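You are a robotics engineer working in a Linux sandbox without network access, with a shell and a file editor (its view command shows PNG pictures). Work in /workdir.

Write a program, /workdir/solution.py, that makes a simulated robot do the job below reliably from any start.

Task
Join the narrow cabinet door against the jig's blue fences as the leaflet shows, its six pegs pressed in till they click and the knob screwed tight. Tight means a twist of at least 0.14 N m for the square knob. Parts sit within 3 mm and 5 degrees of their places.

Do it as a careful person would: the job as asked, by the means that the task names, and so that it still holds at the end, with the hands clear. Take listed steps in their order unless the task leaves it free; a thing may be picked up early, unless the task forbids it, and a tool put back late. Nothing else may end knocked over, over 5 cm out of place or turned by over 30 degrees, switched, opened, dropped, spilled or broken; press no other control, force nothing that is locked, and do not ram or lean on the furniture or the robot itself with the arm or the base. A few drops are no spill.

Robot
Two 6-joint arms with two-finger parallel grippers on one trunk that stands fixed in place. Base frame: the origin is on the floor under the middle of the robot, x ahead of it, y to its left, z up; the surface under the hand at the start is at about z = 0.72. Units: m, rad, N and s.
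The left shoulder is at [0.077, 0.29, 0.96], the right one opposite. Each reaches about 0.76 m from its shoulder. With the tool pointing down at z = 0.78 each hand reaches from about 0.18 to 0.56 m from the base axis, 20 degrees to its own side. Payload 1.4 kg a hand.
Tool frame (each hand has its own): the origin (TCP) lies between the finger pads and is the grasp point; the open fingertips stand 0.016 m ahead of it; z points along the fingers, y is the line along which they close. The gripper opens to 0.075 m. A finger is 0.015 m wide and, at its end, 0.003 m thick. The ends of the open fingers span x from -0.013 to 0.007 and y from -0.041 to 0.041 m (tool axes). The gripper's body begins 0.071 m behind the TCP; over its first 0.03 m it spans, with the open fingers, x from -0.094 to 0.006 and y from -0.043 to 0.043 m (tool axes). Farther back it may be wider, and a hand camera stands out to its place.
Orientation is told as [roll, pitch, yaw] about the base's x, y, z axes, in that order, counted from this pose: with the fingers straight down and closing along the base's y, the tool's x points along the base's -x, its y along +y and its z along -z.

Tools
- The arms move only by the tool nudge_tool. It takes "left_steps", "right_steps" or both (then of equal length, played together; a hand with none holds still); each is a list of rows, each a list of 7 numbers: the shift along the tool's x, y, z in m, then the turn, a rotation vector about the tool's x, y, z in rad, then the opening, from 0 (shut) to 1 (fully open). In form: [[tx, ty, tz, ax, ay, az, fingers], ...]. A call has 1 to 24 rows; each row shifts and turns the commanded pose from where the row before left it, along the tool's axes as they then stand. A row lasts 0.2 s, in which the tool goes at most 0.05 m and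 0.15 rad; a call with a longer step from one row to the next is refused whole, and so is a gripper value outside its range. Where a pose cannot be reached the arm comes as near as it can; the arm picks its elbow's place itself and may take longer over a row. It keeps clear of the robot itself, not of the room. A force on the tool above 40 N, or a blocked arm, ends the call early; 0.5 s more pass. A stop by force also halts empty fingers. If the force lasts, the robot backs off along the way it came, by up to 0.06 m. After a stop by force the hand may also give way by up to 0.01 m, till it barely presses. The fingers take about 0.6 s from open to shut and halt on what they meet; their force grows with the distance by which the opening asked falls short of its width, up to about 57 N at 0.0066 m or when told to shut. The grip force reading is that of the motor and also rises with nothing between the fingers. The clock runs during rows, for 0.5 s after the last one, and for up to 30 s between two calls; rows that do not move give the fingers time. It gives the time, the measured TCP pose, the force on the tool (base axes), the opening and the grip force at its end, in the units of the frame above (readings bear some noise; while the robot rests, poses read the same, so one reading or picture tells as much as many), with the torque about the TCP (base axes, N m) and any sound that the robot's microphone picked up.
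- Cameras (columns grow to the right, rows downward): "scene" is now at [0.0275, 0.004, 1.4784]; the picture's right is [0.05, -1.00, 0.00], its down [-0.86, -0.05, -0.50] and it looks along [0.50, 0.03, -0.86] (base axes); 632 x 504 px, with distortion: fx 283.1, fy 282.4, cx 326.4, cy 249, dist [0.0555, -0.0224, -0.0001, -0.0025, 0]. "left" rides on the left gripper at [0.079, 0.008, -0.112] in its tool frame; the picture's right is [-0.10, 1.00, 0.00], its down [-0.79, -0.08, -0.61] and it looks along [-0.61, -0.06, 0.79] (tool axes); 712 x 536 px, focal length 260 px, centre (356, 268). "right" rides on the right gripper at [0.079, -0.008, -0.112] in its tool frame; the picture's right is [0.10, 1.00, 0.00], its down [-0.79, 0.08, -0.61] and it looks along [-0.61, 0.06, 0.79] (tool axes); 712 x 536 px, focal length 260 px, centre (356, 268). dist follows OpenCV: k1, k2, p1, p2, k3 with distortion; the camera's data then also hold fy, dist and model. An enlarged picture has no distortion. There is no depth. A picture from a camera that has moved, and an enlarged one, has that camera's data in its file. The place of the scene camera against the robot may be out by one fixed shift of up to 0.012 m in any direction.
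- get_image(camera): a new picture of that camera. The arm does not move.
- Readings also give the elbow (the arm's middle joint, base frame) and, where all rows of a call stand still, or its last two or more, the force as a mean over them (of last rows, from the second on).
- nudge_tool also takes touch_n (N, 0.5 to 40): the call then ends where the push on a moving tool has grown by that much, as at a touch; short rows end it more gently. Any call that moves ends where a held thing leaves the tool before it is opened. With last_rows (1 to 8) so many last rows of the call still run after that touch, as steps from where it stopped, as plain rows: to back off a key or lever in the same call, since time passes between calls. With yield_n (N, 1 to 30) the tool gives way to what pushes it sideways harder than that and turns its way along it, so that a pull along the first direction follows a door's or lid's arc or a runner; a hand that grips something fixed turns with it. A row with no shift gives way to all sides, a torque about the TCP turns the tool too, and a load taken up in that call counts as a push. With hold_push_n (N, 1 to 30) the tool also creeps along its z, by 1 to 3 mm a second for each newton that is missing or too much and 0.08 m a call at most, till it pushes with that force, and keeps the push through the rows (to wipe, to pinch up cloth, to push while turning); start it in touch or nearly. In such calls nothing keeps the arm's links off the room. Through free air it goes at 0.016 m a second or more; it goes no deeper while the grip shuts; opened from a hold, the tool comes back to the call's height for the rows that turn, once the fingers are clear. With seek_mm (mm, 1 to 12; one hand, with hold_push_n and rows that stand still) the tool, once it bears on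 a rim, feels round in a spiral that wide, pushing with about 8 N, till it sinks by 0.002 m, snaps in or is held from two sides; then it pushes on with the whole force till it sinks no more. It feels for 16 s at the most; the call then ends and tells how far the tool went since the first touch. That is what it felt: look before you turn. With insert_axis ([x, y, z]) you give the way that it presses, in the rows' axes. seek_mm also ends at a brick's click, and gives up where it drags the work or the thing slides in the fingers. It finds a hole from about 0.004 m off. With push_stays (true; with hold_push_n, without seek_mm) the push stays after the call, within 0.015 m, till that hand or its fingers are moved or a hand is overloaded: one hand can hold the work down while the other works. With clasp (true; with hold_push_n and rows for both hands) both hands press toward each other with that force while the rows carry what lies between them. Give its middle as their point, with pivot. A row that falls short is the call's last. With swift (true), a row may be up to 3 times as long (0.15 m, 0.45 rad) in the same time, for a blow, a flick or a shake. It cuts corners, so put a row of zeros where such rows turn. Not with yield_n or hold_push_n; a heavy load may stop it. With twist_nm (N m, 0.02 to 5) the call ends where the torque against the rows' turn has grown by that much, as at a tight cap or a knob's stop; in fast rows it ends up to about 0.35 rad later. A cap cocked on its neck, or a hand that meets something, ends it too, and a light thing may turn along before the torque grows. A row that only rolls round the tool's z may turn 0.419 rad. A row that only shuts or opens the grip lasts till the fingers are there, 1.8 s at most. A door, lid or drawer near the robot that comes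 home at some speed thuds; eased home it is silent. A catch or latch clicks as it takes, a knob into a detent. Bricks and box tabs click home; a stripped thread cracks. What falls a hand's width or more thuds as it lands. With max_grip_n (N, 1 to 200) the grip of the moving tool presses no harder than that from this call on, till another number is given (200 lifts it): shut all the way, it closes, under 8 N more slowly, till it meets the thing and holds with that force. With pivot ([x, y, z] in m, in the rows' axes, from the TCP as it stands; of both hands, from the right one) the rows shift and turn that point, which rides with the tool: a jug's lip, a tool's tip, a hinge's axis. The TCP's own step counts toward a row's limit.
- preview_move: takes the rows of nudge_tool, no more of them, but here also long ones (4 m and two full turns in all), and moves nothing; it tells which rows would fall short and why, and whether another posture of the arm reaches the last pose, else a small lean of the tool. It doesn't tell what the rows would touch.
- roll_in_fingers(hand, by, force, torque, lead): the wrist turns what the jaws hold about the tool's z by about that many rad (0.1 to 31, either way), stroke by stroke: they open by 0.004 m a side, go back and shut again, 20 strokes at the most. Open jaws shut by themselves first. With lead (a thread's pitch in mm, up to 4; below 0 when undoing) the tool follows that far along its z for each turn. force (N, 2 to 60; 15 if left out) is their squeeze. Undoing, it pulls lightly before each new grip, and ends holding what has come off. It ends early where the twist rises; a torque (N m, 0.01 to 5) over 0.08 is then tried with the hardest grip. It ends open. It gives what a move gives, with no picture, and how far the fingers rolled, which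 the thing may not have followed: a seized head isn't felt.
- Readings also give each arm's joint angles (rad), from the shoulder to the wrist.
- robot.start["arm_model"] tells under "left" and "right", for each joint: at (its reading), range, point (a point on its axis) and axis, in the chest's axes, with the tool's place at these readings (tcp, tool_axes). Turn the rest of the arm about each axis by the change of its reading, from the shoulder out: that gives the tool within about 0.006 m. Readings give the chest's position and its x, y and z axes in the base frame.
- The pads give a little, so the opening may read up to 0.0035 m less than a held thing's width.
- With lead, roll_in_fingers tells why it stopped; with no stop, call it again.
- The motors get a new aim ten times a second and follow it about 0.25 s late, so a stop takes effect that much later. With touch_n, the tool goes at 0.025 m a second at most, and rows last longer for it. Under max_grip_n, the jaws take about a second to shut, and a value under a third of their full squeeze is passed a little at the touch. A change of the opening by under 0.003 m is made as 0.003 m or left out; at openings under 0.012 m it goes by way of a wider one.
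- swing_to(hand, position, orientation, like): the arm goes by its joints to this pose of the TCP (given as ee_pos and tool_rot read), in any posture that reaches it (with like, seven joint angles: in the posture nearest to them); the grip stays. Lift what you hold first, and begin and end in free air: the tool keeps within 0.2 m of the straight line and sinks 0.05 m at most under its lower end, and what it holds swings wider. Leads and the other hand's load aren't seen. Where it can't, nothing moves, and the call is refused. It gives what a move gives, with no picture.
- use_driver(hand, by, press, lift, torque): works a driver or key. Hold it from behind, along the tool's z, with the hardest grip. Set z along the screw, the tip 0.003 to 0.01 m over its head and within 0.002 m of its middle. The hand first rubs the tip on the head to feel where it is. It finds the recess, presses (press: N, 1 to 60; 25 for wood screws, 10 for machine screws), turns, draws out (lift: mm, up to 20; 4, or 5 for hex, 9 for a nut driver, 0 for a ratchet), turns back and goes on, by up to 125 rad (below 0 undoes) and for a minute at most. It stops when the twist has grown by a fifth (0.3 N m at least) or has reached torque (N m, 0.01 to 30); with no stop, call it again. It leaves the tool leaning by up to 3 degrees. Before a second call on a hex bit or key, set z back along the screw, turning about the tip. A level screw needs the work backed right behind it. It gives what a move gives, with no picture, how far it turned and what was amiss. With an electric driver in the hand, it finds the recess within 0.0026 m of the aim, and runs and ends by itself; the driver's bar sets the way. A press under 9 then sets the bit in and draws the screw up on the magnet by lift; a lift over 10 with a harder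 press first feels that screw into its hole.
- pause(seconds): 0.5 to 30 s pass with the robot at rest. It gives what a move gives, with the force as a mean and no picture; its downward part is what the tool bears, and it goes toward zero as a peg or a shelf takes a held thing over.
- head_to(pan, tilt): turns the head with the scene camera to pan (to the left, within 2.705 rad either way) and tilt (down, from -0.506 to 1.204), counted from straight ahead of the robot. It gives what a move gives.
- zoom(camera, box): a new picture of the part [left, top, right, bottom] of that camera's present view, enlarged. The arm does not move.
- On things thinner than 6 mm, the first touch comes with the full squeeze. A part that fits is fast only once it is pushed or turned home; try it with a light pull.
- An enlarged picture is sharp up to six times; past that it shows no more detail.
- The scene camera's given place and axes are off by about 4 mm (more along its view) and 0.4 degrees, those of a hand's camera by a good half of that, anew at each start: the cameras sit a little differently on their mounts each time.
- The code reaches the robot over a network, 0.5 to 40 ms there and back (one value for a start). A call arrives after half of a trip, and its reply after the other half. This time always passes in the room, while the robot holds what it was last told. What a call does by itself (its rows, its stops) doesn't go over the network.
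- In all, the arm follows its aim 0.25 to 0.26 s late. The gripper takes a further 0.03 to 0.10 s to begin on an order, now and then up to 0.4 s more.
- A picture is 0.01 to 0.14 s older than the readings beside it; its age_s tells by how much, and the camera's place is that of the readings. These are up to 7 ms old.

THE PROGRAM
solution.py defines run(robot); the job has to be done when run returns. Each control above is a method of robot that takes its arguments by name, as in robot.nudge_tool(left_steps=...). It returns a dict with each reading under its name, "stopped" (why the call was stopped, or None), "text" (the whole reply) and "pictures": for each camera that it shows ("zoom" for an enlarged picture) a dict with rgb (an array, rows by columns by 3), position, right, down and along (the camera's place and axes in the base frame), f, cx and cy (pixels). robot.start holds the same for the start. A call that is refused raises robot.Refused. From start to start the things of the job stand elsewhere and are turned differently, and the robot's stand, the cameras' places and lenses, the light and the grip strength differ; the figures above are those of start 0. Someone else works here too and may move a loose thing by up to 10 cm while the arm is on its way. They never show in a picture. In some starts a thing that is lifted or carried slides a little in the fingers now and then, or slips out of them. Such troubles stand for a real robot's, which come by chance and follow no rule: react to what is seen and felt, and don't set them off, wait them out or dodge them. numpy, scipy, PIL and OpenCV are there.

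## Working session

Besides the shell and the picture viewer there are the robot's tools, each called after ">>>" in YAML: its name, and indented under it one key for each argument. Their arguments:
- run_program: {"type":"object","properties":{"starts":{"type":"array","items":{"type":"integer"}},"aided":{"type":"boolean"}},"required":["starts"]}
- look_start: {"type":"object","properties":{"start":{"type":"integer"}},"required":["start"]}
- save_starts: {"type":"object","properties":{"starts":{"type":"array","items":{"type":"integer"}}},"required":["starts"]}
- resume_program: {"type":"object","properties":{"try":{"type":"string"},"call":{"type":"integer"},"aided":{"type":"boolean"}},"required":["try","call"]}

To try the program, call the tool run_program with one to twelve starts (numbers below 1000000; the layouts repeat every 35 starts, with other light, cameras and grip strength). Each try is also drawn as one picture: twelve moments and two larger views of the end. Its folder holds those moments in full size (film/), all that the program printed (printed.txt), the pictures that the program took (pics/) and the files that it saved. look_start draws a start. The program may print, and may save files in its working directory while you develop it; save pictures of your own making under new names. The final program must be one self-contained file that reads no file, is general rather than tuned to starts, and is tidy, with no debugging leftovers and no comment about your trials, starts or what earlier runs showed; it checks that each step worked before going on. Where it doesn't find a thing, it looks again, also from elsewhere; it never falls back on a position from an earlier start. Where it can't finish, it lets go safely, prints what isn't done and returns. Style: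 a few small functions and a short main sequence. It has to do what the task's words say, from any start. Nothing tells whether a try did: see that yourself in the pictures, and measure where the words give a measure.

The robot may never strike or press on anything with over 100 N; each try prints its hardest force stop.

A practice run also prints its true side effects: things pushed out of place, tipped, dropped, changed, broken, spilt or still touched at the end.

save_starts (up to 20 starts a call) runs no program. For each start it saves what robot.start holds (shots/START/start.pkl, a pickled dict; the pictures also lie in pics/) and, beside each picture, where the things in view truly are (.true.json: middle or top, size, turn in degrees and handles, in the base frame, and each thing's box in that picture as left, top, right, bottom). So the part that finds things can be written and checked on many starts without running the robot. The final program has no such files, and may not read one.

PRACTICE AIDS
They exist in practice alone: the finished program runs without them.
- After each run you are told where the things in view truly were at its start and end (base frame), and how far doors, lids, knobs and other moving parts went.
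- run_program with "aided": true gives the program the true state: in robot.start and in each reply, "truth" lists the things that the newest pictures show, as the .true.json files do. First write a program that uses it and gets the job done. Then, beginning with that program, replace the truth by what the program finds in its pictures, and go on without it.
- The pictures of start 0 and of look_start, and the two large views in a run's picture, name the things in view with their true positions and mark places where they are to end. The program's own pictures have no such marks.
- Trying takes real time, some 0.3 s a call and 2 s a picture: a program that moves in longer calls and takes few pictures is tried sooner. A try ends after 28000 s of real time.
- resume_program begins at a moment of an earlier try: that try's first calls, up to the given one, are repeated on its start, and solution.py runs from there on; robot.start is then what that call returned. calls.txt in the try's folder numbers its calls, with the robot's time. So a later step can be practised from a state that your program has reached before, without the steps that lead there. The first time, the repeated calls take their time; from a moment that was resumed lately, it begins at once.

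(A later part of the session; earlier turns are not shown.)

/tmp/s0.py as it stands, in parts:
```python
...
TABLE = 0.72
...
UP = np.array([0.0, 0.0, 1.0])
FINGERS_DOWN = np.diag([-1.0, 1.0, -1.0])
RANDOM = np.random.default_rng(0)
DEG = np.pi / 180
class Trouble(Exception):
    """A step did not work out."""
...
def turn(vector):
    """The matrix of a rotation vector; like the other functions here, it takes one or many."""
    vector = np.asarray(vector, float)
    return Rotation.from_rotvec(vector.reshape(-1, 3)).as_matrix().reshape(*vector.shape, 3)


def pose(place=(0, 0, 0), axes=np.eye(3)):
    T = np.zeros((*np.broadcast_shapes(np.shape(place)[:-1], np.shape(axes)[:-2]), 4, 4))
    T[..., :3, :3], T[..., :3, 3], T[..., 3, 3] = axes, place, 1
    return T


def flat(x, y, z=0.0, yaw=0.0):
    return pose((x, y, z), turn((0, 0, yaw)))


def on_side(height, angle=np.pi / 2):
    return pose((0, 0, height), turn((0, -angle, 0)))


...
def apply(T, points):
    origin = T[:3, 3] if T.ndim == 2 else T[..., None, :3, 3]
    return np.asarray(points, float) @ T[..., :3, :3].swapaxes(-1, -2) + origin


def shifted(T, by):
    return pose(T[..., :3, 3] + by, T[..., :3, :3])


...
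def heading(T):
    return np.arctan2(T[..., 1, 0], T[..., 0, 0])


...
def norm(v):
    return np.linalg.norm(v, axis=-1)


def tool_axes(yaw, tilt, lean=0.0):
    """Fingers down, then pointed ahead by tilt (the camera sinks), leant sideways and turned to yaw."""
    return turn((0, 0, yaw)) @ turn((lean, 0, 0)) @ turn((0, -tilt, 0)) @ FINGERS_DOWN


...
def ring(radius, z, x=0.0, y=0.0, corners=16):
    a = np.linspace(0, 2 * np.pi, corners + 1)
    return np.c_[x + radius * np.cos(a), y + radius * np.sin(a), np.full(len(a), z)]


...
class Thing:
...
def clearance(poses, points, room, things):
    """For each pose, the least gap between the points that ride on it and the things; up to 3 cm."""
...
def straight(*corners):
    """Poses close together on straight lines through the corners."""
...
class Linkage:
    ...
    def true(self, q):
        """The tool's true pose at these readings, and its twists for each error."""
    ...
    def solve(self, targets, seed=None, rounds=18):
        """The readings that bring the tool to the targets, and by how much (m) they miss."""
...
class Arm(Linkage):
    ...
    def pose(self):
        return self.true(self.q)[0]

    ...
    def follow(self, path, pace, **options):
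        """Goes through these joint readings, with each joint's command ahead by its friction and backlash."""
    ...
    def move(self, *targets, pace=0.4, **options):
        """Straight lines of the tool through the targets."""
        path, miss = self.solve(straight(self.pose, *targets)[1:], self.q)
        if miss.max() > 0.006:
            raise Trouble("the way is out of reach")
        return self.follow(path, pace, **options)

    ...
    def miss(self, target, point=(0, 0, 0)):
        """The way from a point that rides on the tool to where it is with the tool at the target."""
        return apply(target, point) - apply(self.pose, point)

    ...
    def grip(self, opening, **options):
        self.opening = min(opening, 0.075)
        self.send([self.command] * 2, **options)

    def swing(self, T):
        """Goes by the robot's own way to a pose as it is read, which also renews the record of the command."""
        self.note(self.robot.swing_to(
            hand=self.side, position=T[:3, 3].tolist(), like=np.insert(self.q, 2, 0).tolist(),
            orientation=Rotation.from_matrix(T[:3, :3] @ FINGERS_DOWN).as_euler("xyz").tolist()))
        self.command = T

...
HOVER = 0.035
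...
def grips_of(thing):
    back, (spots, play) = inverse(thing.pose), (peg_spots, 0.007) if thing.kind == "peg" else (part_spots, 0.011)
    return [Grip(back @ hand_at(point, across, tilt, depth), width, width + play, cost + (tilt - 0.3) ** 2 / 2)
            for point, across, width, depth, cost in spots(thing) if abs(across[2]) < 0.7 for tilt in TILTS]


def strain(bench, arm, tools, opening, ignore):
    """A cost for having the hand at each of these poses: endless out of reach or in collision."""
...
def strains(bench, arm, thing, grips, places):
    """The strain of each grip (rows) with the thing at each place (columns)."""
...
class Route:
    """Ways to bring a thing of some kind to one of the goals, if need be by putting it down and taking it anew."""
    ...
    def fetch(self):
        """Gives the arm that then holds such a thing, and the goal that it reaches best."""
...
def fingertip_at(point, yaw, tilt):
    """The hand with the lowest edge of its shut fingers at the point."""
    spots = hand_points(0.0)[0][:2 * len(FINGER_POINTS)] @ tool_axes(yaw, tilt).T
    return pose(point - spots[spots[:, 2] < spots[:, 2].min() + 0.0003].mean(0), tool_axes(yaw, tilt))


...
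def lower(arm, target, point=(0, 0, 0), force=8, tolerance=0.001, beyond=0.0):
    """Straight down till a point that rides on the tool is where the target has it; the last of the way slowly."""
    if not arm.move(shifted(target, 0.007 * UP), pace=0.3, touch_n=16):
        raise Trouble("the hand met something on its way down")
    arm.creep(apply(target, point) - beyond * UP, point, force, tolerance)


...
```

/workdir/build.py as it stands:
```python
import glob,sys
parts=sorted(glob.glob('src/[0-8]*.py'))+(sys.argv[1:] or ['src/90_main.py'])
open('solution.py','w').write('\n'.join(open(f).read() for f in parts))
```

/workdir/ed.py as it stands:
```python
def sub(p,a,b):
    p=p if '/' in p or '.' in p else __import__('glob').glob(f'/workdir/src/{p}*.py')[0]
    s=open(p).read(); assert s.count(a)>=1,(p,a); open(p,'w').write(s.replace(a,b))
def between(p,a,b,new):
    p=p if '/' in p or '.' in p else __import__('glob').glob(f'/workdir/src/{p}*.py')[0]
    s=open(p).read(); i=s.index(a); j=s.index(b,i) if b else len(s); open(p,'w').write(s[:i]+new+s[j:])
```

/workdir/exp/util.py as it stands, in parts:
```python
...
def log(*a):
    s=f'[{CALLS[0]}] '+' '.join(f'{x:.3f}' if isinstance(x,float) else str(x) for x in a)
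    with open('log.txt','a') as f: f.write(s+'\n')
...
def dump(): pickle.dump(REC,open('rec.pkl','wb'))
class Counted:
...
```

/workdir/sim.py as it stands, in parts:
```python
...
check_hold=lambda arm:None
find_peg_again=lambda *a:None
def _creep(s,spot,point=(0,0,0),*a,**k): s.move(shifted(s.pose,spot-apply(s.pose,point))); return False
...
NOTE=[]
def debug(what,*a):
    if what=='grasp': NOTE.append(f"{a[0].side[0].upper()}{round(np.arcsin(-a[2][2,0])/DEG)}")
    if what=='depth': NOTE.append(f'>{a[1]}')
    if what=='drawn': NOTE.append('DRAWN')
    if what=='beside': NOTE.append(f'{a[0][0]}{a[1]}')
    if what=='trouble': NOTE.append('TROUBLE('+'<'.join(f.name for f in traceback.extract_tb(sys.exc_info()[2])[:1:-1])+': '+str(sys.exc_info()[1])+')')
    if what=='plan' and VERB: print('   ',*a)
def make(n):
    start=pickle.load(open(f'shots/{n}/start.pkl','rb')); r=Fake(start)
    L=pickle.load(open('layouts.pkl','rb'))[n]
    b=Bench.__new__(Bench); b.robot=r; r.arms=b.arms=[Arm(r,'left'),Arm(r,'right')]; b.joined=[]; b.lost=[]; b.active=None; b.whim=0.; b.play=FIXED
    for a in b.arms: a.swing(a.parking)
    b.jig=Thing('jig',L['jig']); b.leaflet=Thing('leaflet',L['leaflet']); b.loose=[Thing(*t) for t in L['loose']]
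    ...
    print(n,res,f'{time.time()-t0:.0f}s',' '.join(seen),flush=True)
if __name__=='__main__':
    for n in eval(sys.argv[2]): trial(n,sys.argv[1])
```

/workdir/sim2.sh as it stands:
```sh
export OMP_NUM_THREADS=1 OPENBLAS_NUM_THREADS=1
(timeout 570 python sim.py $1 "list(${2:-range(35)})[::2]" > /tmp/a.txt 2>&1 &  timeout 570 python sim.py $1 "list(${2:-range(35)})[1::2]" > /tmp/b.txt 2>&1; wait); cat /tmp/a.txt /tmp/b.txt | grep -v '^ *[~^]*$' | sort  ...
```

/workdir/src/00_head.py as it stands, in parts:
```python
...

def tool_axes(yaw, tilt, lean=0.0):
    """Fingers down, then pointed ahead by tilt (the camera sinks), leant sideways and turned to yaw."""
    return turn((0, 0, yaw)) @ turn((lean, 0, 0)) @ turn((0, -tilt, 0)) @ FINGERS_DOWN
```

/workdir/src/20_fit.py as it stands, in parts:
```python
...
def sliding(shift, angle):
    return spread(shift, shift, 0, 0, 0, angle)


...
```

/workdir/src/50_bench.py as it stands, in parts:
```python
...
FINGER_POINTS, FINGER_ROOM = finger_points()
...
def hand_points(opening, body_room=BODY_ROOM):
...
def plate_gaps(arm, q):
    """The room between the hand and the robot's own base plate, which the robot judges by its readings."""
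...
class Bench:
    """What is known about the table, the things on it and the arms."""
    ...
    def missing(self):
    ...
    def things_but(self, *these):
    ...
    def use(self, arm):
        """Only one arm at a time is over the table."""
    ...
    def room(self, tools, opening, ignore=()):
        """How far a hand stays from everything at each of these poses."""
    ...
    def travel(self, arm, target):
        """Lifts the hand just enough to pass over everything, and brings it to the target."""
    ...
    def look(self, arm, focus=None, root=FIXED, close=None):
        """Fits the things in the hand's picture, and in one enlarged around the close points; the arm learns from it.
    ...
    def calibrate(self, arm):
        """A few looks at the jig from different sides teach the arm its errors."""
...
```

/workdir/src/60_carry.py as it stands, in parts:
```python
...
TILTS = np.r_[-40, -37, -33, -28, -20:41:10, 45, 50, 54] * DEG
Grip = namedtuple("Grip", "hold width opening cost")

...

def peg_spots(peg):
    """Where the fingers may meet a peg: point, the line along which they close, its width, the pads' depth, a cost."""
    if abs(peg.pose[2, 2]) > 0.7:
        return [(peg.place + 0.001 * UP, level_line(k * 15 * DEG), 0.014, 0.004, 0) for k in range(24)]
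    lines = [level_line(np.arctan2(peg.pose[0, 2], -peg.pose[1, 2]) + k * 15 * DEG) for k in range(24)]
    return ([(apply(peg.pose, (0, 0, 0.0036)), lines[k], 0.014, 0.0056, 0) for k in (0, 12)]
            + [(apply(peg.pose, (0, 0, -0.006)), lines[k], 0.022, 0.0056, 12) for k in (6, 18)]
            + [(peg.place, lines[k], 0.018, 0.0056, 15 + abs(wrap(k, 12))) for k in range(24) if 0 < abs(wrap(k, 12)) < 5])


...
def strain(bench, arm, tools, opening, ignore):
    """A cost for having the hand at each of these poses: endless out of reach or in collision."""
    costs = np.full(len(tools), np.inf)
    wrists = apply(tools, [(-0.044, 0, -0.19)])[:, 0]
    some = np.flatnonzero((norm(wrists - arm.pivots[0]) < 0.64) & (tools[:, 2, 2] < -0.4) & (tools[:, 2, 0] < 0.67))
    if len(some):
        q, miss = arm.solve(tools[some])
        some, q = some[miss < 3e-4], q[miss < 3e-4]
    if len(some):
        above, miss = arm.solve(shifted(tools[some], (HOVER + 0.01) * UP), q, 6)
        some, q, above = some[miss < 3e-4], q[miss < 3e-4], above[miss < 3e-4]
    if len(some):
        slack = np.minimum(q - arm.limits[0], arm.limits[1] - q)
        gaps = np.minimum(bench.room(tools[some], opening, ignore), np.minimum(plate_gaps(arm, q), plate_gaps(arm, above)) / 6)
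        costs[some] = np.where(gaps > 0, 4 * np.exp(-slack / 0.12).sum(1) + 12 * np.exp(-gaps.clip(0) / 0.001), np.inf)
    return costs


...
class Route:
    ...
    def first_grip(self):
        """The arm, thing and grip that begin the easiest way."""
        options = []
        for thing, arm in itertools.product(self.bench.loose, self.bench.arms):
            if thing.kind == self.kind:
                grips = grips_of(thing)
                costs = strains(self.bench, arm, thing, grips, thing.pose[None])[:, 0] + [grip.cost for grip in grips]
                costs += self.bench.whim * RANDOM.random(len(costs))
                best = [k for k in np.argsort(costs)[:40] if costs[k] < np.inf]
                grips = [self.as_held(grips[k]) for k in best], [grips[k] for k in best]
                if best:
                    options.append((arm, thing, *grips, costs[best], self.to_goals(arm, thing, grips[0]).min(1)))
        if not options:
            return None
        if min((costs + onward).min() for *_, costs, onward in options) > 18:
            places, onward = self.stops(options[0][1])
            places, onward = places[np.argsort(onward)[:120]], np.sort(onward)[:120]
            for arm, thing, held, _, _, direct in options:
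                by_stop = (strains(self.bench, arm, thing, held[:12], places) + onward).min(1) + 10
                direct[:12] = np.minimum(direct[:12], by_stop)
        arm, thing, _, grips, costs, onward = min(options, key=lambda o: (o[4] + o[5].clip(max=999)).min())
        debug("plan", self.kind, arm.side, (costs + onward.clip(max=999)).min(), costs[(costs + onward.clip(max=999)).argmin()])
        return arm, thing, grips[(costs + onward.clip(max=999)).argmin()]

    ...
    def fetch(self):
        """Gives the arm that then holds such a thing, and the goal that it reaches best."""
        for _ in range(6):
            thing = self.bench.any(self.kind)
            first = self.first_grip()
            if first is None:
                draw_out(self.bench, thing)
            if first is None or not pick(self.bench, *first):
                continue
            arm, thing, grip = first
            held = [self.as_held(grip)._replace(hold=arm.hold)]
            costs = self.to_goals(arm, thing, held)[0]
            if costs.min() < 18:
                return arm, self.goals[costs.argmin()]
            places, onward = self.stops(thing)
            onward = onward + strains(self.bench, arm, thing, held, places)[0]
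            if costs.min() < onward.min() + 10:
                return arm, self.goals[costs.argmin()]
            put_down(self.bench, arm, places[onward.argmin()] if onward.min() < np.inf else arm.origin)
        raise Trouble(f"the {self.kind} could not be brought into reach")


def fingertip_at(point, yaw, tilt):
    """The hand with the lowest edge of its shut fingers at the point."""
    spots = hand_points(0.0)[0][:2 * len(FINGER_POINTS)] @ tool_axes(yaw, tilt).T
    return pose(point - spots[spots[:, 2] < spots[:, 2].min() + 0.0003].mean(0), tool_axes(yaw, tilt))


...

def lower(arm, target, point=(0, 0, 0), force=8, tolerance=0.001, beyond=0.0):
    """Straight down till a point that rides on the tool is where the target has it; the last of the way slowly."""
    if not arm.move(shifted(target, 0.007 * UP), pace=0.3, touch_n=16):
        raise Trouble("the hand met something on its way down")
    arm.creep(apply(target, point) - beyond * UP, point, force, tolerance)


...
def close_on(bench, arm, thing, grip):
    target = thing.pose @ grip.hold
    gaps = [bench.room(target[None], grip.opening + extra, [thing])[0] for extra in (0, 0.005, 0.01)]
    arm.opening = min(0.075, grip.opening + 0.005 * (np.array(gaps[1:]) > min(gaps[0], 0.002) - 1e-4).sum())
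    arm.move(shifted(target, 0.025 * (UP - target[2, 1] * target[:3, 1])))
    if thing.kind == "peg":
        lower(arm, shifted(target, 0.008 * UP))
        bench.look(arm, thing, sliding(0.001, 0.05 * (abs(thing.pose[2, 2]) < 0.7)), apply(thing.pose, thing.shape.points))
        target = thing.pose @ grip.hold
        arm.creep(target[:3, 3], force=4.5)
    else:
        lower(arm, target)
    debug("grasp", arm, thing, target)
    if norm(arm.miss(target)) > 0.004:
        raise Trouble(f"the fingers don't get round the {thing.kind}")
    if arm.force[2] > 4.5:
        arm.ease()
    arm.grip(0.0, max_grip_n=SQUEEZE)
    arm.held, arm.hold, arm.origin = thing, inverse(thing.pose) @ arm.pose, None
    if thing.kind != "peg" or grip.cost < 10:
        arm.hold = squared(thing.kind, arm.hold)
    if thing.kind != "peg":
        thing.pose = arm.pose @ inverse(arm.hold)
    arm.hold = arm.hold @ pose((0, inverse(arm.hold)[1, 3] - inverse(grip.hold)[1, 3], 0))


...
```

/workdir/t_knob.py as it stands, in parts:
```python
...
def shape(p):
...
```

```bash
cd /workdir; cat > /tmp/e.py <<'EOF'
exec(open('ed.py').read())
between('00','def tool_axes',None,'''def tool_axes(yaw, tilt, roll=0.0):
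    """Fingers down, rolled about themselves, pointed ahead by tilt (the camera sinks) and turned to yaw."""
    return turn((0, 0, yaw)) @ turn((0, -tilt, 0)) @ turn((0, 0, roll)) @ FINGERS_DOWN
''')
between('60','def fingertip_at','def lower(','''def fingertip_at(point, axes):
    """The hand with the lowest edge of its shut fingers at the point."""
    spots = np.vstack([FINGER_POINTS, FINGER_POINTS * (1, -1, 1)]) @ axes.T
    return pose(point - spots[spots[:, 2] < spots[:, 2].min() + 0.0003].mean(0), axes)


def fingertip_along(bench, point, way, ignore):
    """The arm and its easiest poses, if any, for drawing a fingertip from the point along the way, perhaps straightening up."""
    angles = np.array([(yaw, tilt, roll, rise) for yaw in range(-90, 91, 15) for tilt in np.arange(-37.5, 61, 7.5)
                       for roll, rise in ((0, 0), (0, 21), (0, -14), (-30, 0), (30, 0), (-60, 0), (60, 0))]) * DEG
    tools = np.array([[fingertip_at(point + share * way, tool_axes(yaw, tilt + share * rise, roll)) for share in (0, 0.5, 1)]
                      for yaw, tilt, roll, rise in angles])
    costs = np.array([strain(bench, arm, tools.reshape(-1, 4, 4), 0.0, ignore).reshape(-1, 3).mean(1)
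                      + np.abs(angles) @ (0, 2, 2, 8) + 2 * (arm is not bench.active) for arm in bench.arms])
    side, best = np.unravel_index(costs.argmin(), costs.shape)
    return (bench.arms[side], tools[best]) if costs.min() < np.inf else None


def ways_out(bench, thing):
    """Shifts that would bring the thing to where a grip reaches it, and how it would then lie; the best first."""
    ways = np.vstack([ring(radius, 0, corners=12)[1:] for radius in (0.012, 0.03, 0.05, 0.07, 0.09)][thing.kind != "peg":])
    starts = np.array([flat(*thing.place, np.arctan2(y, x)) @ on_side(0.002) if on_head(thing) else thing.pose for x, y, _ in ways])
    others, grips = bench.things_but(thing) + bench.furniture, [grip for grip in grips_of(Thing(thing.kind, starts[0])) if grip.cost < 10]
    free = np.all([clearance(shifted(starts, share * ways), thing.shape.skin, 0.0, others) > share * (0.25 * norm(ways)).clip(max=0.01)
                   for share in (0.3, 0.6, 1)], 0)
    costs = np.min([strains(bench, arm, thing, grips, shifted(starts, ways)).min(0) for arm in bench.arms], 0)
    costs = np.where(free, costs + (150 if thing.kind == "peg" else 20) * norm(ways) + bench.whim * RANDOM.random(len(ways)), np.inf)
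    return [(ways[k], starts[k]) for k in np.argsort(costs)[:4] if costs[k] < np.inf]


def draw_out(bench, thing):
    """Moves a thing that no grip reaches with a fingertip: it slides a part, rolls a peg, or topples one that is on its head."""
    ahead, top, length = FINGERTIP_SPOTS.get("shank" if on_head(thing) else thing.kind, (0.014, 0.019, None))
    for way, start in ways_out(bench, thing):
        along = way / norm(way)
        way = along * (length or norm(way))
        plan = fingertip_along(bench, thing.place + top * (UP if length else thing.pose[:3, 2]) + ahead * along, way, [thing])
        if plan:
            break
    else:
        raise Trouble(f"the {thing.kind} can't be taken")
    (arm, tools), planned, presses = plan, thing.place, not on_head(thing)
    arm.opening, bench.focus = 0.0, thing
    bench.travel(arm, shifted(tools[0], HOVER * UP))
    (find_peg_again if length else find_again)(bench, arm, thing)
    lower(arm, shifted(tools[0], thing.place - planned), force=4, tolerance=0.0007, beyond=0.005 * presses)
    tools = shifted(tools, -arm.miss(tools[0]))
    arm.move(*tools[1:], pace=0.15 * norm(way) ** 0.5 / 0.2, **({"hold_push_n": 4 if length else 6} if presses else {}))
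    debug("drawn", arm.side, thing.kind, presses, way * 1000, round(np.arccos(-tools[0][2, 2]) / DEG), arm.miss(tools[-1]) * 1000, arm.force)
    thing.pose = pose(thing.place + (way - arm.miss(tools[-1])) * (1, 1, 0) * (0.6 if length else 1), start[:3, :3])
    arm.swing(arm.read)
    arm.move(shifted(arm.pose, HOVER * UP))
    if length:
        find_peg_again(bench, arm, thing)


''')
sub('60','''Grip = namedtuple''','''FINGERTIP_SPOTS = {"knob": (0.006, 0.025, None), "panel": (0.006, 0.019, None), "peg": (-0.003, 0.007, 0.014),
                   "shank": (-0.016, 0.012, 0.028)}
Grip = namedtuple''')
sub('60','''def peg_spots(peg):''','''def on_head(thing):
    return thing.kind == "peg" and thing.pose[2, 2] < -0.7


def peg_spots(peg):''')
sub('60','    if abs(peg.pose[2, 2]) > 0.7:\n        return [(peg.place + 0.001','    if peg.pose[2, 2] > 0.7:\n        return [(peg.place + 0.001')
sub('60','            if thing.kind == self.kind:\n','            if thing.kind == self.kind and not on_head(thing):\n')
sub('60','        for _ in range(6):\n            thing = self.bench.any','        for _ in range(10):\n            thing = self.bench.any')
sub('60','sliding(0.001, 0.05 * (abs(thing.pose[2, 2]) < 0.7))','sliding(0.001, 0.05 * (thing.pose[2, 2] < 0.7))')
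sub('sim.py',"if what=='drawn': NOTE.append('DRAWN')","if what=='drawn': NOTE.append(f'DRAWN{a[4]}' if a[2] else 'TOPPLE')")
sub('sim.py',"find_peg_again=lambda *a:None","def find_peg_again(b,a,p):\n    if abs(p.pose[2,2])<.5: p.pose[2,3]=TABLE+.007")
EOF
python /tmp/e.py; W=300 bash sim2.sh p "[3,6,10,11,13,15,16,18,26,34]"
```

```text
3 ok 26s | R20 >20 | R50 >-40 R20 | R30 L-33 >57 L20 | R30 L50 >-40 L20 | R40 L50 >-40 L20 | DRAWN0 R10 R-28 >62 L20
6 ok 21s | R50 >-40 R30 | R50 >-40 R20 | R20 L-33 >57 L30 | R30 L50 >-40 L20 | R20 L-28 >62 L20 | DRAWN0 L54 >-36 L20
10 ok 25s | R20 >20 | R-28 >62 R20 | L54 >-36 L20 | R30 L50 >-40 L20 | R50 L50 >-40 L20 | DRAWN45 TROUBLE(travel<hover<pick<fetch<fit_in<set_peg: there is no free way) R54 TROUBLE(travel<put_down<fetch<fit_in<set_peg: there is no free way) R54 L54 >-36 L20
11 ok 25s | R20 >20 | R20 >20 | R10 R-33 >57 L20 | R-20 L54 >-36 L20 | R20 L50 >-40 L20 | TOPPLE R-10 L50 >-40 L20
13 ok 16s | R40 >40 | R45 >45 R20 | L50 >-40 L40 | R20 L-28 >62 L30 | R30 L-28 >62 L30 | TOPPLE R40 L50 >-40 L20
15 ok 18s | R40 >40 | R50 >-40 R20 | L54 >-36 L30 | R20 L-28 >62 L20 | R40 L-28 >62 L20 | DRAWN30 R30 L50 >-40 L20
16 ok 15s | R20 >20 | R20 >20 | R40 >40 | L50 >-40 L20 | R20 L50 >-40 L20 | TOPPLE R10 L50 >-40 L20
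18 FAIL the peg can't be taken 12s | R-28 >62 R40 | R50 >-40 R20 | R-28 >62 L30 | R30 L-28 >62 L20 | R45 L-28 >62 L20 | TROUBLE(draw_out<fetch<fit_in<set_peg: the peg can't be taken)
26 ok 19s | R30 >30 | R50 >-40 R20 | R20 L-33 >57 L40 | R20 L-28 >62 L30 | R40 L-28 >62 L30 | DRAWN0 R30 L50 >-40 L20
34 ok 19s | R50 >-40 R30 | R-28 >62 R20 | R20 L-33 >57 L30 | R10 L50 >-40 L20 | R40 L-28 >62 L20 | DRAWN52 DRAWN45 R45 L50 >-40 L20
```

```bash
cd /workdir; cat > /tmp/e.py <<'EOF'
exec(open('ed.py').read())
between('50','    def travel(self','    def look(self','''    def passage(self, arm, target, end, detour):
        """The joints' way to the target, bowed aside by the detour and lifted over everything, and its least gap."""
        here, best = arm.pose, (0.0, None)
        across = np.linspace(arm.q, end, int(max(np.abs(end - arm.q).max(), 8 * norm(detour)) / 0.025) + 2)
        level = shifted(arm.true(across)[0], np.outer(np.sin(np.linspace(0, np.pi, len(across))), detour))
        level[:, 2, 3] = np.maximum(level[:, 2, 3] * (not arm.held), np.linspace(here[2, 3], target[2, 3], len(level)))
        heights = self.heights(arm, level)
        for lift in (0.0, 0.015, 0.03, 0.05, 0.08, 0.12, 0.18):
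            level[:, 2, 3] = np.maximum(heights, min(here[2, 3], target[2, 3]) + lift)
            up, down = arm.solve(straight(here, level[0]), arm.q)[0], arm.solve(straight(level[-1], target), end)[0]
            path = np.vstack([up, arm.solve(level, across, 8)[0], down])
            gaps = np.minimum(self.gaps(arm.true(path)[0], arm), plate_gaps(arm, path) + 0.005)
            gap = gaps[len(up):-len(down)].min()
            legs_free = gaps[:len(up)].min() > min(0, gaps[0]) - 0.002 and gaps[-len(down):].min() > 0
            if legs_free and gap > best[0] and np.abs(np.diff(path, axis=0)).max() < 0.3:
                best = gap, path
            if best[0] > 0.01:
                break
        return best

    def travel(self, arm, target):
        """Lifts the hand just enough to pass over everything, and brings it to the target."""
        self.use(arm)
        (end, miss), best = arm.solve(target), (0.0, None)
        if miss > 0.003:
            raise Trouble("the place is out of reach")
        for x, y in ((0, 0), (-0.08, 0), (-0.04, -0.08), (-0.04, 0.08), (0.06, 0)):
            best = max(best, self.passage(arm, target, end, np.array([x, y, 0])), key=lambda way: way[0])
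            if best[0] > 0.006:
                break
        if best[0] < 0.001:
            raise Trouble("there is no free way")
        if not arm.follow(best[1], 0.4 if arm.held else 0.9):
            raise Trouble("the hand was stopped on its way")

''')
EOF
python /tmp/e.py; W=300 bash sim2.sh p "[10,34]"; cat > t_pg2.py <<'EOF'
import sys; args=sys.argv[1:]; sys.argv=sys.argv[:1]
exec(open('sim.py').read().replace("__name__=='__main__'","False"))
b=make(18); p=max((t for t in b.loose if t.kind=='peg'),key=lambda t:norm(t.place-b.arms[1].pivots[0])); a=b.arms[1]
b.loose=[t for t in b.loose if t is p or t.kind=='holder']; print(b.loose[0].place,heading(b.loose[0].pose)/DEG,b.jig.place,p.place)
print([w for w,_ in ways_out(b,p)])
for w in ring(.014,0,corners=12)[4:10]:
    r=fingertip_along(b,p.place+.007*UP-.003*w/.014,w,[p]); print(w*1000,r and (np.arccos(-r[1][0][2,2])/DEG,a.solve(r[1][0])[0]))
EOF
python t_pg2.py
```

```text
10 ok 21s | R20 >20 | R-28 >62 R20 | L54 >-36 L20 | R30 L50 >-40 L20 | R50 L50 >-40 L20 | DRAWN45 TROUBLE(travel<hover<pick<fetch<fit_in<set_peg: there is no free way) R54 L50 >-40 L20
34 ok 20s | R50 >-40 R30 | R-28 >62 R20 | R20 L-33 >57 L30 | R10 L50 >-40 L20 | R40 L-28 >62 L20 | DRAWN52 DRAWN45 R45 L50 >-40 L20
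[ 0.58 -0.17  0.72] 0.2197058367012979 [0.63 0.28 0.72] [ 0.74 -0.1   0.73]
[]
[-7.   12.12  0.  ] (np.float64(59.99999999999998), array([ 0.2 ,  1.47,  0.66,  0.04,  1.07, -0.84]))
[-12.12   7.     0.  ] (np.float64(59.99999999999998), array([ 0.2 ,  1.48,  0.64,  0.06,  1.07, -0.84]))
[-14.   0.   0.] (np.float64(59.99999999999998), array([ 0.21,  1.49,  0.62,  0.06,  1.08, -0.84]))
[-12.12  -7.     0.  ] (np.float64(59.99999999999998), array([ 0.21,  1.49,  0.62,  0.06,  1.08, -0.84]))
[ -7.   -12.12   0.  ] (np.float64(59.99999999999998), array([ 0.21,  1.48,  0.64,  0.05,  1.08, -0.84]))
[ -0. -14.   0.] (np.float64(59.99999999999998), array([ 0.21,  1.47,  0.67,  0.04,  1.08, -0.84]))
```

```bash
cd /workdir; cat > /tmp/e.py <<'EOF'
exec(open('ed.py').read())
sub('60','''    others, grips = bench.things_but(thing) + bench.furniture, [grip for grip in grips_of(Thing(thing.kind, starts[0])) if grip.cost < 10]
''','''    others = bench.things_but(thing) + bench.furniture
    grips = [grip for grip in grips_of(Thing(thing.kind, starts[0])) if grip.cost < 17]
''')
sub('60','''    costs = np.min([strains(bench, arm, thing, grips, shifted(starts, ways)).min(0) for arm in bench.arms], 0)
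''','''    costs = np.min([strains(bench, arm, thing, grips, shifted(starts, ways)) for arm in bench.arms], 0)
    costs = (costs + [[grip.cost / 2] for grip in grips]).min(0)
''')
sub('60','''        gaps = np.minimum(bench.room(tools[some], opening, ignore), np.minimum(plate_gaps(arm, q), plate_gaps(arm, above)) / 6)
''','''        overhead = clearance(shifted(tools[some], (HOVER + 0.01) * UP), *hand_points(opening), bench.furniture)
        gaps = np.min([bench.room(tools[some], opening, ignore), overhead / 2, plate_gaps(arm, q) / 6, plate_gaps(arm, above) / 6], 0)
''')
EOF
python /tmp/e.py; W=300 bash sim2.sh p "[10,34,18,15]"
```

```text
10 ok 17s | R20 >20 | R-28 >62 R20 | L54 >-36 L20 | R30 L50 >-40 L20 | R50 L50 >-40 L20 | DRAWN45 R54 L50 >-40 L20
15 ok 18s | R40 >40 | R50 >-40 R20 | L54 >-36 L30 | R20 L-28 >62 L20 | R40 L-28 >62 L20 | DRAWN30 R30 L50 >-40 L20
18 ok 17s | R-28 >62 R40 | R50 >-40 R20 | R-28 >62 L30 | R30 L-28 >62 L20 | R45 L-28 >62 L20 | DRAWN60 DRAWN52 DRAWN52 DRAWN52 R45 L50 >-40 L20
34 ok 21s | R50 >-40 R30 | R-28 >62 R20 | R20 L-33 >57 L30 | R10 L50 >-40 L20 | R40 L-28 >62 L20 | DRAWN52 DRAWN45 R45 L50 >-40 L20
```

```bash
cd /workdir; cat > exp/e3.py <<'EOF'
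def run(robot):
    b=None
    try:
        b=Bench(Counted(robot)); log('missing',b.missing())
        def ease(p):
            g=grips_of(p); return np.inf if on_head(p) else np.min([strains(b,a,p,g,p.pose[None])[:,0]+[x.cost for x in g] for a in b.arms])
        parts=[t for t in b.loose if t.kind not in('peg','holder')]; b.loose=[t for t in b.loose if t not in parts]
        pegs=sorted((t for t in b.loose if t.kind=='peg'),key=ease); log('hard',pegs[-1].place,ease(pegs[-1])); b.loose+=parts
        for t in pegs[:-1]: t.kind='other'
        for arm in b.arms: b.calibrate(arm)
        arm,goal=Route(b,'peg',[flat(*apply(b.jig.pose,(-.1,-.31,.04)),k*15*DEG) for k in range(24)]).fetch()
        log('GOT',arm.side,arm.width); print('got it')
    except Exception as e:
        log(traceback.format_exc()); print('FAILED',repr(e))
    dump()
EOF
python build.py exp/util.py exp/e3.py; (W=200 bash sim2.sh f | grep -v ' ok '; W=200 bash sim2.sh k | grep -v ' ok ')
```

```text
(no output)
```

>>> run_program:
  starts: [6,15,13,16,10,18,34]

```text
start 6: the program ran to its end; ended at 191 s after 155 calls; force stops 0; side effects: cd peg0 is still touched; picture: runs/044_start6/film.png
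truly, at the start (base frame, m): door stile middle [0.419, 0.061, 0.729], turned -89.0 degrees; door stile middle [0.346, 0.106, 0.729], turned 86.0 degrees; door rail middle [0.353, 0.329, 0.729], turned 120.0 degrees; door rail middle [0.519, 0.296, 0.729], turned 100.0 degrees; knob rail middle [0.625, 0.394, 0.735], turned 82.0 degrees; raised panel middle [0.346, -0.168, 0.729], turned 86.0 degrees; raised panel middle [0.426, -0.34, 0.729], turned -12.0 degrees; walnut peg middle [0.504, -0.131, 0.727], turned 105.0 degrees; walnut peg middle [0.495, -0.19, 0.727], turned 148.0 degrees; walnut peg middle [0.513, -0.301, 0.727], turned 128.0 degrees; walnut peg middle [0.564, -0.14, 0.727], turned 53.0 degrees; walnut peg middle [0.651, -0.207, 0.727], turned 46.0 degrees; square knob middle [0.607, 0.328, 0.732], turned -86.0 degrees; peg holder middle [0.575, -0.23, 0.729], turned -90.0 degrees
truly, at the end (base frame, m): door stile middle [0.419, 0.061, 0.729], turned -89.0 degrees; door stile middle [0.346, 0.106, 0.729], turned 86.0 degrees; door rail middle [0.353, 0.329, 0.729], turned 120.0 degrees; door rail middle [0.519, 0.296, 0.729], turned 100.0 degrees; knob rail middle [0.625, 0.394, 0.735], turned 82.0 degrees; raised panel middle [0.346, -0.168, 0.729], turned 86.0 degrees; raised panel middle [0.426, -0.34, 0.729], turned -12.0 degrees; walnut peg middle [0.445, -0.158, 0.745], turned -117.0 degrees; walnut peg middle [0.429, -0.207, 0.727], turned -134.0 degrees; walnut peg middle [0.513, -0.301, 0.727], turned 128.0 degrees; walnut peg middle [0.564, -0.14, 0.727], turned 53.0 degrees; square knob middle [0.607, 0.328, 0.732], turned -86.0 degrees; peg holder middle [0.575, -0.23, 0.729], turned -90.0 degrees; leaflet middle [0.816, 0.056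, 0.853], turned -92.0 degrees
got it

start 15: the program ran to its end; ended at 46 s after 32 calls; force stops 0; side effects: none; picture: runs/044_start15/film.png
truly, at the start (base frame, m): door stile middle [0.415, 0.192, 0.729], turned -92.0 degrees; door stile middle [0.33, 0.163, 0.729], turned 89.0 degrees; door rail middle [0.624, 0.382, 0.729], turned 116.0 degrees; door rail middle [0.397, 0.451, 0.729], turned 60.0 degrees; raised panel middle [0.347, -0.232, 0.729], turned -81.0 degrees; raised panel middle [0.429, -0.176, 0.729], turned -87.0 degrees; walnut peg middle [0.404, -0.096, 0.727], turned -3.0 degrees; walnut peg middle [0.497, -0.14, 0.727], turned -106.0 degrees; walnut peg middle [0.493, -0.212, 0.727], turned 17.0 degrees; walnut peg middle [0.616, -0.086, 0.727], turned 170.0 degrees; walnut peg middle [0.6, -0.18, 0.737], turned -90.0 degrees; square knob middle [0.494, 0.372, 0.732], turned 133.0 degrees; small teal t-shirt middle [0.537, -0.611, 0.746], its own corners (two of the hem, then the upper outer ends) [[0.555, -0.619, 0.721], [0.521, -0.56, 0.721], [0.499, -0.524, 0.725], [0.603, -0.684, 0.721]], the middle of its top edge [0.537, -0.496, 0.721], 24% lying open
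truly, at the end (base frame, m): door stile middle [0.415, 0.192, 0.729], turned -92.0 degrees; door stile middle [0.33, 0.163, 0.729], turned 89.0 degrees; door rail middle [0.624, 0.382, 0.729], turned 116.0 degrees; door rail middle [0.397, 0.451, 0.729], turned 60.0 degrees; knob rail middle [0.764, 0.398, 0.735], turned -67.0 degrees; raised panel middle [0.347, -0.232, 0.729], turned -81.0 degrees; raised panel middle [0.429, -0.176, 0.729], turned -87.0 degrees; walnut peg middle [0.404, -0.096, 0.727], turned -3.0 degrees; walnut peg middle [0.497, -0.14, 0.727], turned -106.0 degrees; walnut peg middle [0.493, -0.212, 0.727], turned 17.0 degrees; walnut peg middle [0.55, -0.108, 0.727], turned -69.0 degrees; walnut peg middle [0.6, -0.18, 0.737], turned -90.0 degrees; walnut peg middle [0.668, -0.164, 0.727], turned -159.0 degrees; square knob middle [0.494, 0.372, 0.732], turned 133.0 degrees; peg holder middle [0.575, -0.18, 0.729], turned -90.0 degrees; leaflet middle [0.819, 0.112, 0.853], turned -81.0 degrees
FAILED Trouble('the peg is not where it was')

start 13: the program ran to its end; ended at 244 s after 230 calls; force stops 0; side effects: cd peg0 is still touched; picture: runs/044_start13/film.png
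truly, at the start (base frame, m): door stile middle [0.407, -0.018, 0.729], turned -90.0 degrees; door stile middle [0.323, -0.008, 0.729], turned 89.0 degrees; door rail middle [0.363, 0.335, 0.729], turned 85.0 degrees; door rail middle [0.366, 0.222, 0.729], turned 39.0 degrees; knob rail middle [0.484, 0.272, 0.735], turned -22.0 degrees; raised panel middle [0.343, -0.305, 0.729], turned -96.0 degrees; raised panel middle [0.429, -0.368, 0.729], turned -97.0 degrees; walnut peg middle [0.657, -0.228, 0.727], turned 76.0 degrees; walnut peg middle [0.394, -0.222, 0.727], turned 86.0 degrees; walnut peg middle [0.551, -0.355, 0.727], turned 154.0 degrees; walnut peg middle [0.704, -0.283, 0.737], turned -116.0 degrees; walnut peg middle [0.684, -0.324, 0.737], turned -116.0 degrees; walnut peg middle [0.647, -0.428, 0.727], turned -112.0 degrees; square knob middle [0.599, 0.296, 0.732], turned -176.0 degrees; peg holder middle [0.661, -0.313, 0.729], turned -116.0 degrees
truly, at the end (base frame, m): door stile middle [0.407, -0.018, 0.729], turned -90.0 degrees; door stile middle [0.323, -0.008, 0.729], turned 89.0 degrees; door rail middle [0.363, 0.335, 0.729], turned 85.0 degrees; door rail middle [0.366, 0.222, 0.729], turned 39.0 degrees; knob rail middle [0.484, 0.272, 0.735], turned -22.0 degrees; raised panel middle [0.343, -0.305, 0.729], turned -96.0 degrees; raised panel middle [0.429, -0.368, 0.729], turned -97.0 degrees; walnut peg middle [0.523, -0.201, 0.744], turned 90.0 degrees; walnut peg middle [0.394, -0.222, 0.727], turned 86.0 degrees; walnut peg middle [0.551, -0.355, 0.727], turned 154.0 degrees; walnut peg middle [0.705, -0.283, 0.737], turned -117.0 degrees; walnut peg middle [0.684, -0.325, 0.737], turned -117.0 degrees; walnut peg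 middle [0.647, -0.428, 0.727], turned -112.0 degrees; square knob middle [0.599, 0.296, 0.732], turned -176.0 degrees; peg holder middle [0.662, -0.313, 0.729], turned -117.0 degrees; leaflet middle [0.823, 0.12, 0.853], turned -86.0 degrees
got it

start 16: the program ran to its end; ended at 127 s after 105 calls; force stops 0; side effects: cd peg0 is still touched; picture: runs/044_start16/film.png
truly, at the start (base frame, m): door stile middle [0.361, 0.06, 0.729], turned -90.0 degrees; door stile middle [0.282, 0.071, 0.729], turned 87.0 degrees; door rail middle [0.372, 0.413, 0.729], turned -85.0 degrees; door rail middle [0.373, 0.325, 0.729], turned 135.0 degrees; knob rail middle [0.567, 0.365, 0.735], turned 65.0 degrees; raised panel middle [0.34, -0.357, 0.729], turned -1.0 degrees; raised panel middle [0.554, -0.385, 0.729], turned -164.0 degrees; walnut peg middle [0.396, -0.112, 0.731], turned -167.0 degrees; walnut peg middle [0.513, -0.242, 0.737], turned -86.0 degrees; walnut peg middle [0.389, -0.221, 0.727], turned -175.0 degrees; walnut peg middle [0.482, -0.148, 0.727], turned 39.0 degrees; walnut peg middle [0.563, -0.239, 0.737], turned -86.0 degrees; walnut peg middle [0.566, -0.285, 0.737], turned -86.0 degrees; square knob middle [0.476, 0.332, 0.732], turned -76.0 degrees; small teal t-shirt middle [0.487, -0.661, 0.746], its own corners (two of the hem, then the upper outer ends) [[0.505, -0.669, 0.721], [0.471, -0.61, 0.721], [0.449, -0.574, 0.725], [0.553, -0.734, 0.721]], the middle of its top edge [0.487, -0.546, 0.721], 24% lying open
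truly, at the end (base frame, m): door stile middle [0.361, 0.06, 0.729], turned -90.0 degrees; door stile middle [0.282, 0.071, 0.729], turned 87.0 degrees; door rail middle [0.372, 0.413, 0.729], turned -85.0 degrees; door rail middle [0.373, 0.325, 0.729], turned 135.0 degrees; knob rail middle [0.567, 0.365, 0.735], turned 65.0 degrees; raised panel middle [0.34, -0.357, 0.729], turned -1.0 degrees; raised panel middle [0.554, -0.385, 0.729], turned -164.0 degrees; walnut peg middle [0.352, -0.208, 0.744], turned 179.0 degrees; walnut peg middle [0.513, -0.242, 0.737], turned -86.0 degrees; walnut peg middle [0.389, -0.221, 0.727], turned -175.0 degrees; walnut peg middle [0.482, -0.148, 0.727], turned 39.0 degrees; walnut peg middle [0.563, -0.239, 0.737], turned -86.0 degrees; walnut peg middle [0.566, -0.285, 0.737], turned -86.0 degrees; square knob middle [0.476, 0.332, 0.732], turned -76.0 degrees; peg holder middle [0.538, -0.241, 0.729], turned -86.0 degrees; leaflet middle [0.749, -0.028, 0.853], turned -99.0 degrees
got it

start 10: the program ran to its end; ended at 41 s after 30 calls; force stops 0; side effects: none; picture: runs/044_start10/film.png
truly, at the start (base frame, m): door stile middle [0.361, 0.06, 0.729], turned -90.0 degrees; door stile middle [0.28, 0.18, 0.729], turned 89.0 degrees; door rail middle [0.38, 0.316, 0.729], turned 39.0 degrees; door rail middle [0.61, 0.347, 0.729], turned 38.0 degrees; knob rail middle [0.533, 0.44, 0.735], turned -91.0 degrees; raised panel middle [0.297, -0.24, 0.729], turned 65.0 degrees; raised panel middle [0.396, -0.233, 0.729], turned -95.0 degrees; walnut peg middle [0.457, -0.165, 0.727], turned -154.0 degrees; walnut peg middle [0.502, -0.218, 0.737], turned -92.0 degrees; walnut peg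 middle [0.384, -0.344, 0.727], turned 155.0 degrees; walnut peg middle [0.731, -0.2, 0.727], turned -3.0 degrees; walnut peg middle [0.628, -0.252, 0.727], turned -19.0 degrees; walnut peg middle [0.742, -0.297, 0.727], turned -82.0 degrees; square knob middle [0.517, 0.377, 0.732], turned 9.0 degrees; peg holder middle [0.527, -0.219, 0.729], turned -92.0 degrees; leaflet middle [0.719, 0.044, 0.853], turned -93.0 degrees
truly, at the end (base frame, m): door stile middle [0.361, 0.06, 0.729], turned -90.0 degrees; door stile middle [0.28, 0.18, 0.729], turned 89.0 degrees; door rail middle [0.38, 0.316, 0.729], turned 39.0 degrees; door rail middle [0.61, 0.347, 0.729], turned 38.0 degrees; knob rail middle [0.533, 0.44, 0.735], turned -91.0 degrees; raised panel middle [0.297, -0.24, 0.729], turned 65.0 degrees; raised panel middle [0.396, -0.233, 0.729], turned -95.0 degrees; walnut peg middle [0.457, -0.165, 0.727], turned -154.0 degrees; walnut peg middle [0.502, -0.218, 0.737], turned -92.0 degrees; walnut peg middle [0.384, -0.344, 0.727], turned 155.0 degrees; square knob middle [0.517, 0.377, 0.732], turned 9.0 degrees; peg holder middle [0.527, -0.219, 0.729], turned -92.0 degrees; leaflet middle [0.719, 0.044, 0.853], turned -93.0 degrees
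FAILED Trouble('there is no free way')

start 18: the program ran to its end; ended at 45 s after 32 calls; force stops 0; side effects: none; picture: runs/044_start18/film.png
truly, at the start (base frame, m): door stile middle [0.417, 0.142, 0.729], turned -90.0 degrees; door stile middle [0.353, 0.107, 0.729], turned 89.0 degrees; door rail middle [0.529, 0.469, 0.729], turned -89.0 degrees; door rail middle [0.368, 0.387, 0.729], turned -115.0 degrees; knob rail middle [0.527, 0.373, 0.735], turned 114.0 degrees; raised panel middle [0.544, -0.364, 0.729], turned 12.0 degrees; raised panel middle [0.383, -0.176, 0.729], turned -100.0 degrees; walnut peg middle [0.498, -0.11, 0.727], turned 102.0 degrees; walnut peg middle [0.471, -0.192, 0.727], turned -141.0 degrees; walnut peg middle [0.384, -0.272, 0.727], turned 173.0 degrees; walnut peg middle [0.742, -0.101, 0.727], turned 73.0 degrees; walnut peg middle [0.703, -0.142, 0.727], turned 20.0 degrees; walnut peg middle [0.647, -0.247, 0.727], turned 6.0 degrees; square knob middle [0.629, 0.439, 0.732], turned 93.0 degrees; peg holder middle [0.575, -0.18, 0.729], turned -90.0 degrees
truly, at the end (base frame, m): door stile middle [0.417, 0.142, 0.729], turned -90.0 degrees; door stile middle [0.353, 0.107, 0.729], turned 89.0 degrees; door rail middle [0.529, 0.469, 0.729], turned -89.0 degrees; door rail middle [0.368, 0.387, 0.729], turned -115.0 degrees; knob rail middle [0.527, 0.373, 0.735], turned 114.0 degrees; raised panel middle [0.544, -0.364, 0.729], turned 12.0 degrees; raised panel middle [0.383, -0.176, 0.729], turned -100.0 degrees; walnut peg middle [0.498, -0.11, 0.727], turned 102.0 degrees; walnut peg middle [0.471, -0.192, 0.727], turned -141.0 degrees; walnut peg middle [0.384, -0.272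, 0.727], turned 173.0 degrees; walnut peg middle [0.77, -0.158, 0.727], turned -1.0 degrees; walnut peg middle [0.703, -0.142, 0.727], turned 20.0 degrees; walnut peg middle [0.647, -0.247, 0.727], turned 6.0 degrees; square knob middle [0.629, 0.439, 0.732], turned 93.0 degrees; peg holder middle [0.575, -0.18, 0.729], turned -90.0 degrees; leaflet middle [0.823, 0.206, 0.853], turned -90.0 degrees
FAILED Trouble('the peg is not where it was')

start 34: the program ran to its end; ended at 41 s after 30 calls; force stops 0; side effects: none; picture: runs/044_start34/film.png
truly, at the start (base frame, m): door stile middle [0.411, 0.06, 0.729], turned -90.0 degrees; door stile middle [0.326, 0.049, 0.729], turned 91.0 degrees; door rail middle [0.319, 0.29, 0.729], turned 6.0 degrees; door rail middle [0.42, 0.39, 0.729], turned -51.0 degrees; knob rail middle [0.458, 0.285, 0.735], turned -68.0 degrees; raised panel middle [0.334, -0.262, 0.729], turned 104.0 degrees; raised panel middle [0.444, -0.201, 0.729], turned 94.0 degrees; walnut peg middle [0.505, -0.193, 0.727], turned 10.0 degrees; walnut peg middle [0.379, -0.155, 0.727], turned -149.0 degrees; walnut peg middle [0.622, -0.341, 0.727], turned -131.0 degrees; walnut peg middle [0.75, -0.194, 0.727], turned -11.0 degrees; walnut peg middle [0.657, -0.211, 0.727], turned 49.0 degrees; walnut peg middle [0.476, -0.291, 0.727], turned -119.0 degrees; square knob middle [0.511, 0.435, 0.732], turned 25.0 degrees; small teal t-shirt middle [0.537, -0.661, 0.746], its own corners (two of the hem, then the upper outer ends) [[0.555, -0.669, 0.721], [0.521, -0.61, 0.721], [0.499, -0.574, 0.725], [0.603, -0.734, 0.721]], the middle of its top edge [0.537, -0.546, 0.721], 24% lying open
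truly, at the end (base frame, m): door stile middle [0.421, 0.031, 0.729], turned -90.0 degrees; door stile middle [0.326, 0.049, 0.729], turned 91.0 degrees; door rail middle [0.319, 0.29, 0.729], turned 6.0 degrees; door rail middle [0.42, 0.39, 0.729], turned -51.0 degrees; knob rail middle [0.458, 0.285, 0.735], turned -68.0 degrees; raised panel middle [0.334, -0.262, 0.729], turned 104.0 degrees; raised panel middle [0.444, -0.201, 0.729], turned 94.0 degrees; walnut peg middle [0.505, -0.193, 0.727], turned 10.0 degrees; walnut peg middle [0.379, -0.155, 0.727], turned -149.0 degrees; walnut peg middle [0.622, -0.341, 0.727], turned -131.0 degrees; walnut peg middle [0.75, -0.194, 0.727], turned -11.0 degrees; walnut peg middle [0.476, -0.291, 0.727], turned -119.0 degrees; square knob middle [0.511, 0.435, 0.732], turned 25.0 degrees; peg holder middle [0.575, -0.23, 0.729], turned -90.0 degrees; leaflet middle [0.792, 0.05, 0.853], turned -96.0 degrees
FAILED Trouble('there is no free way')
```

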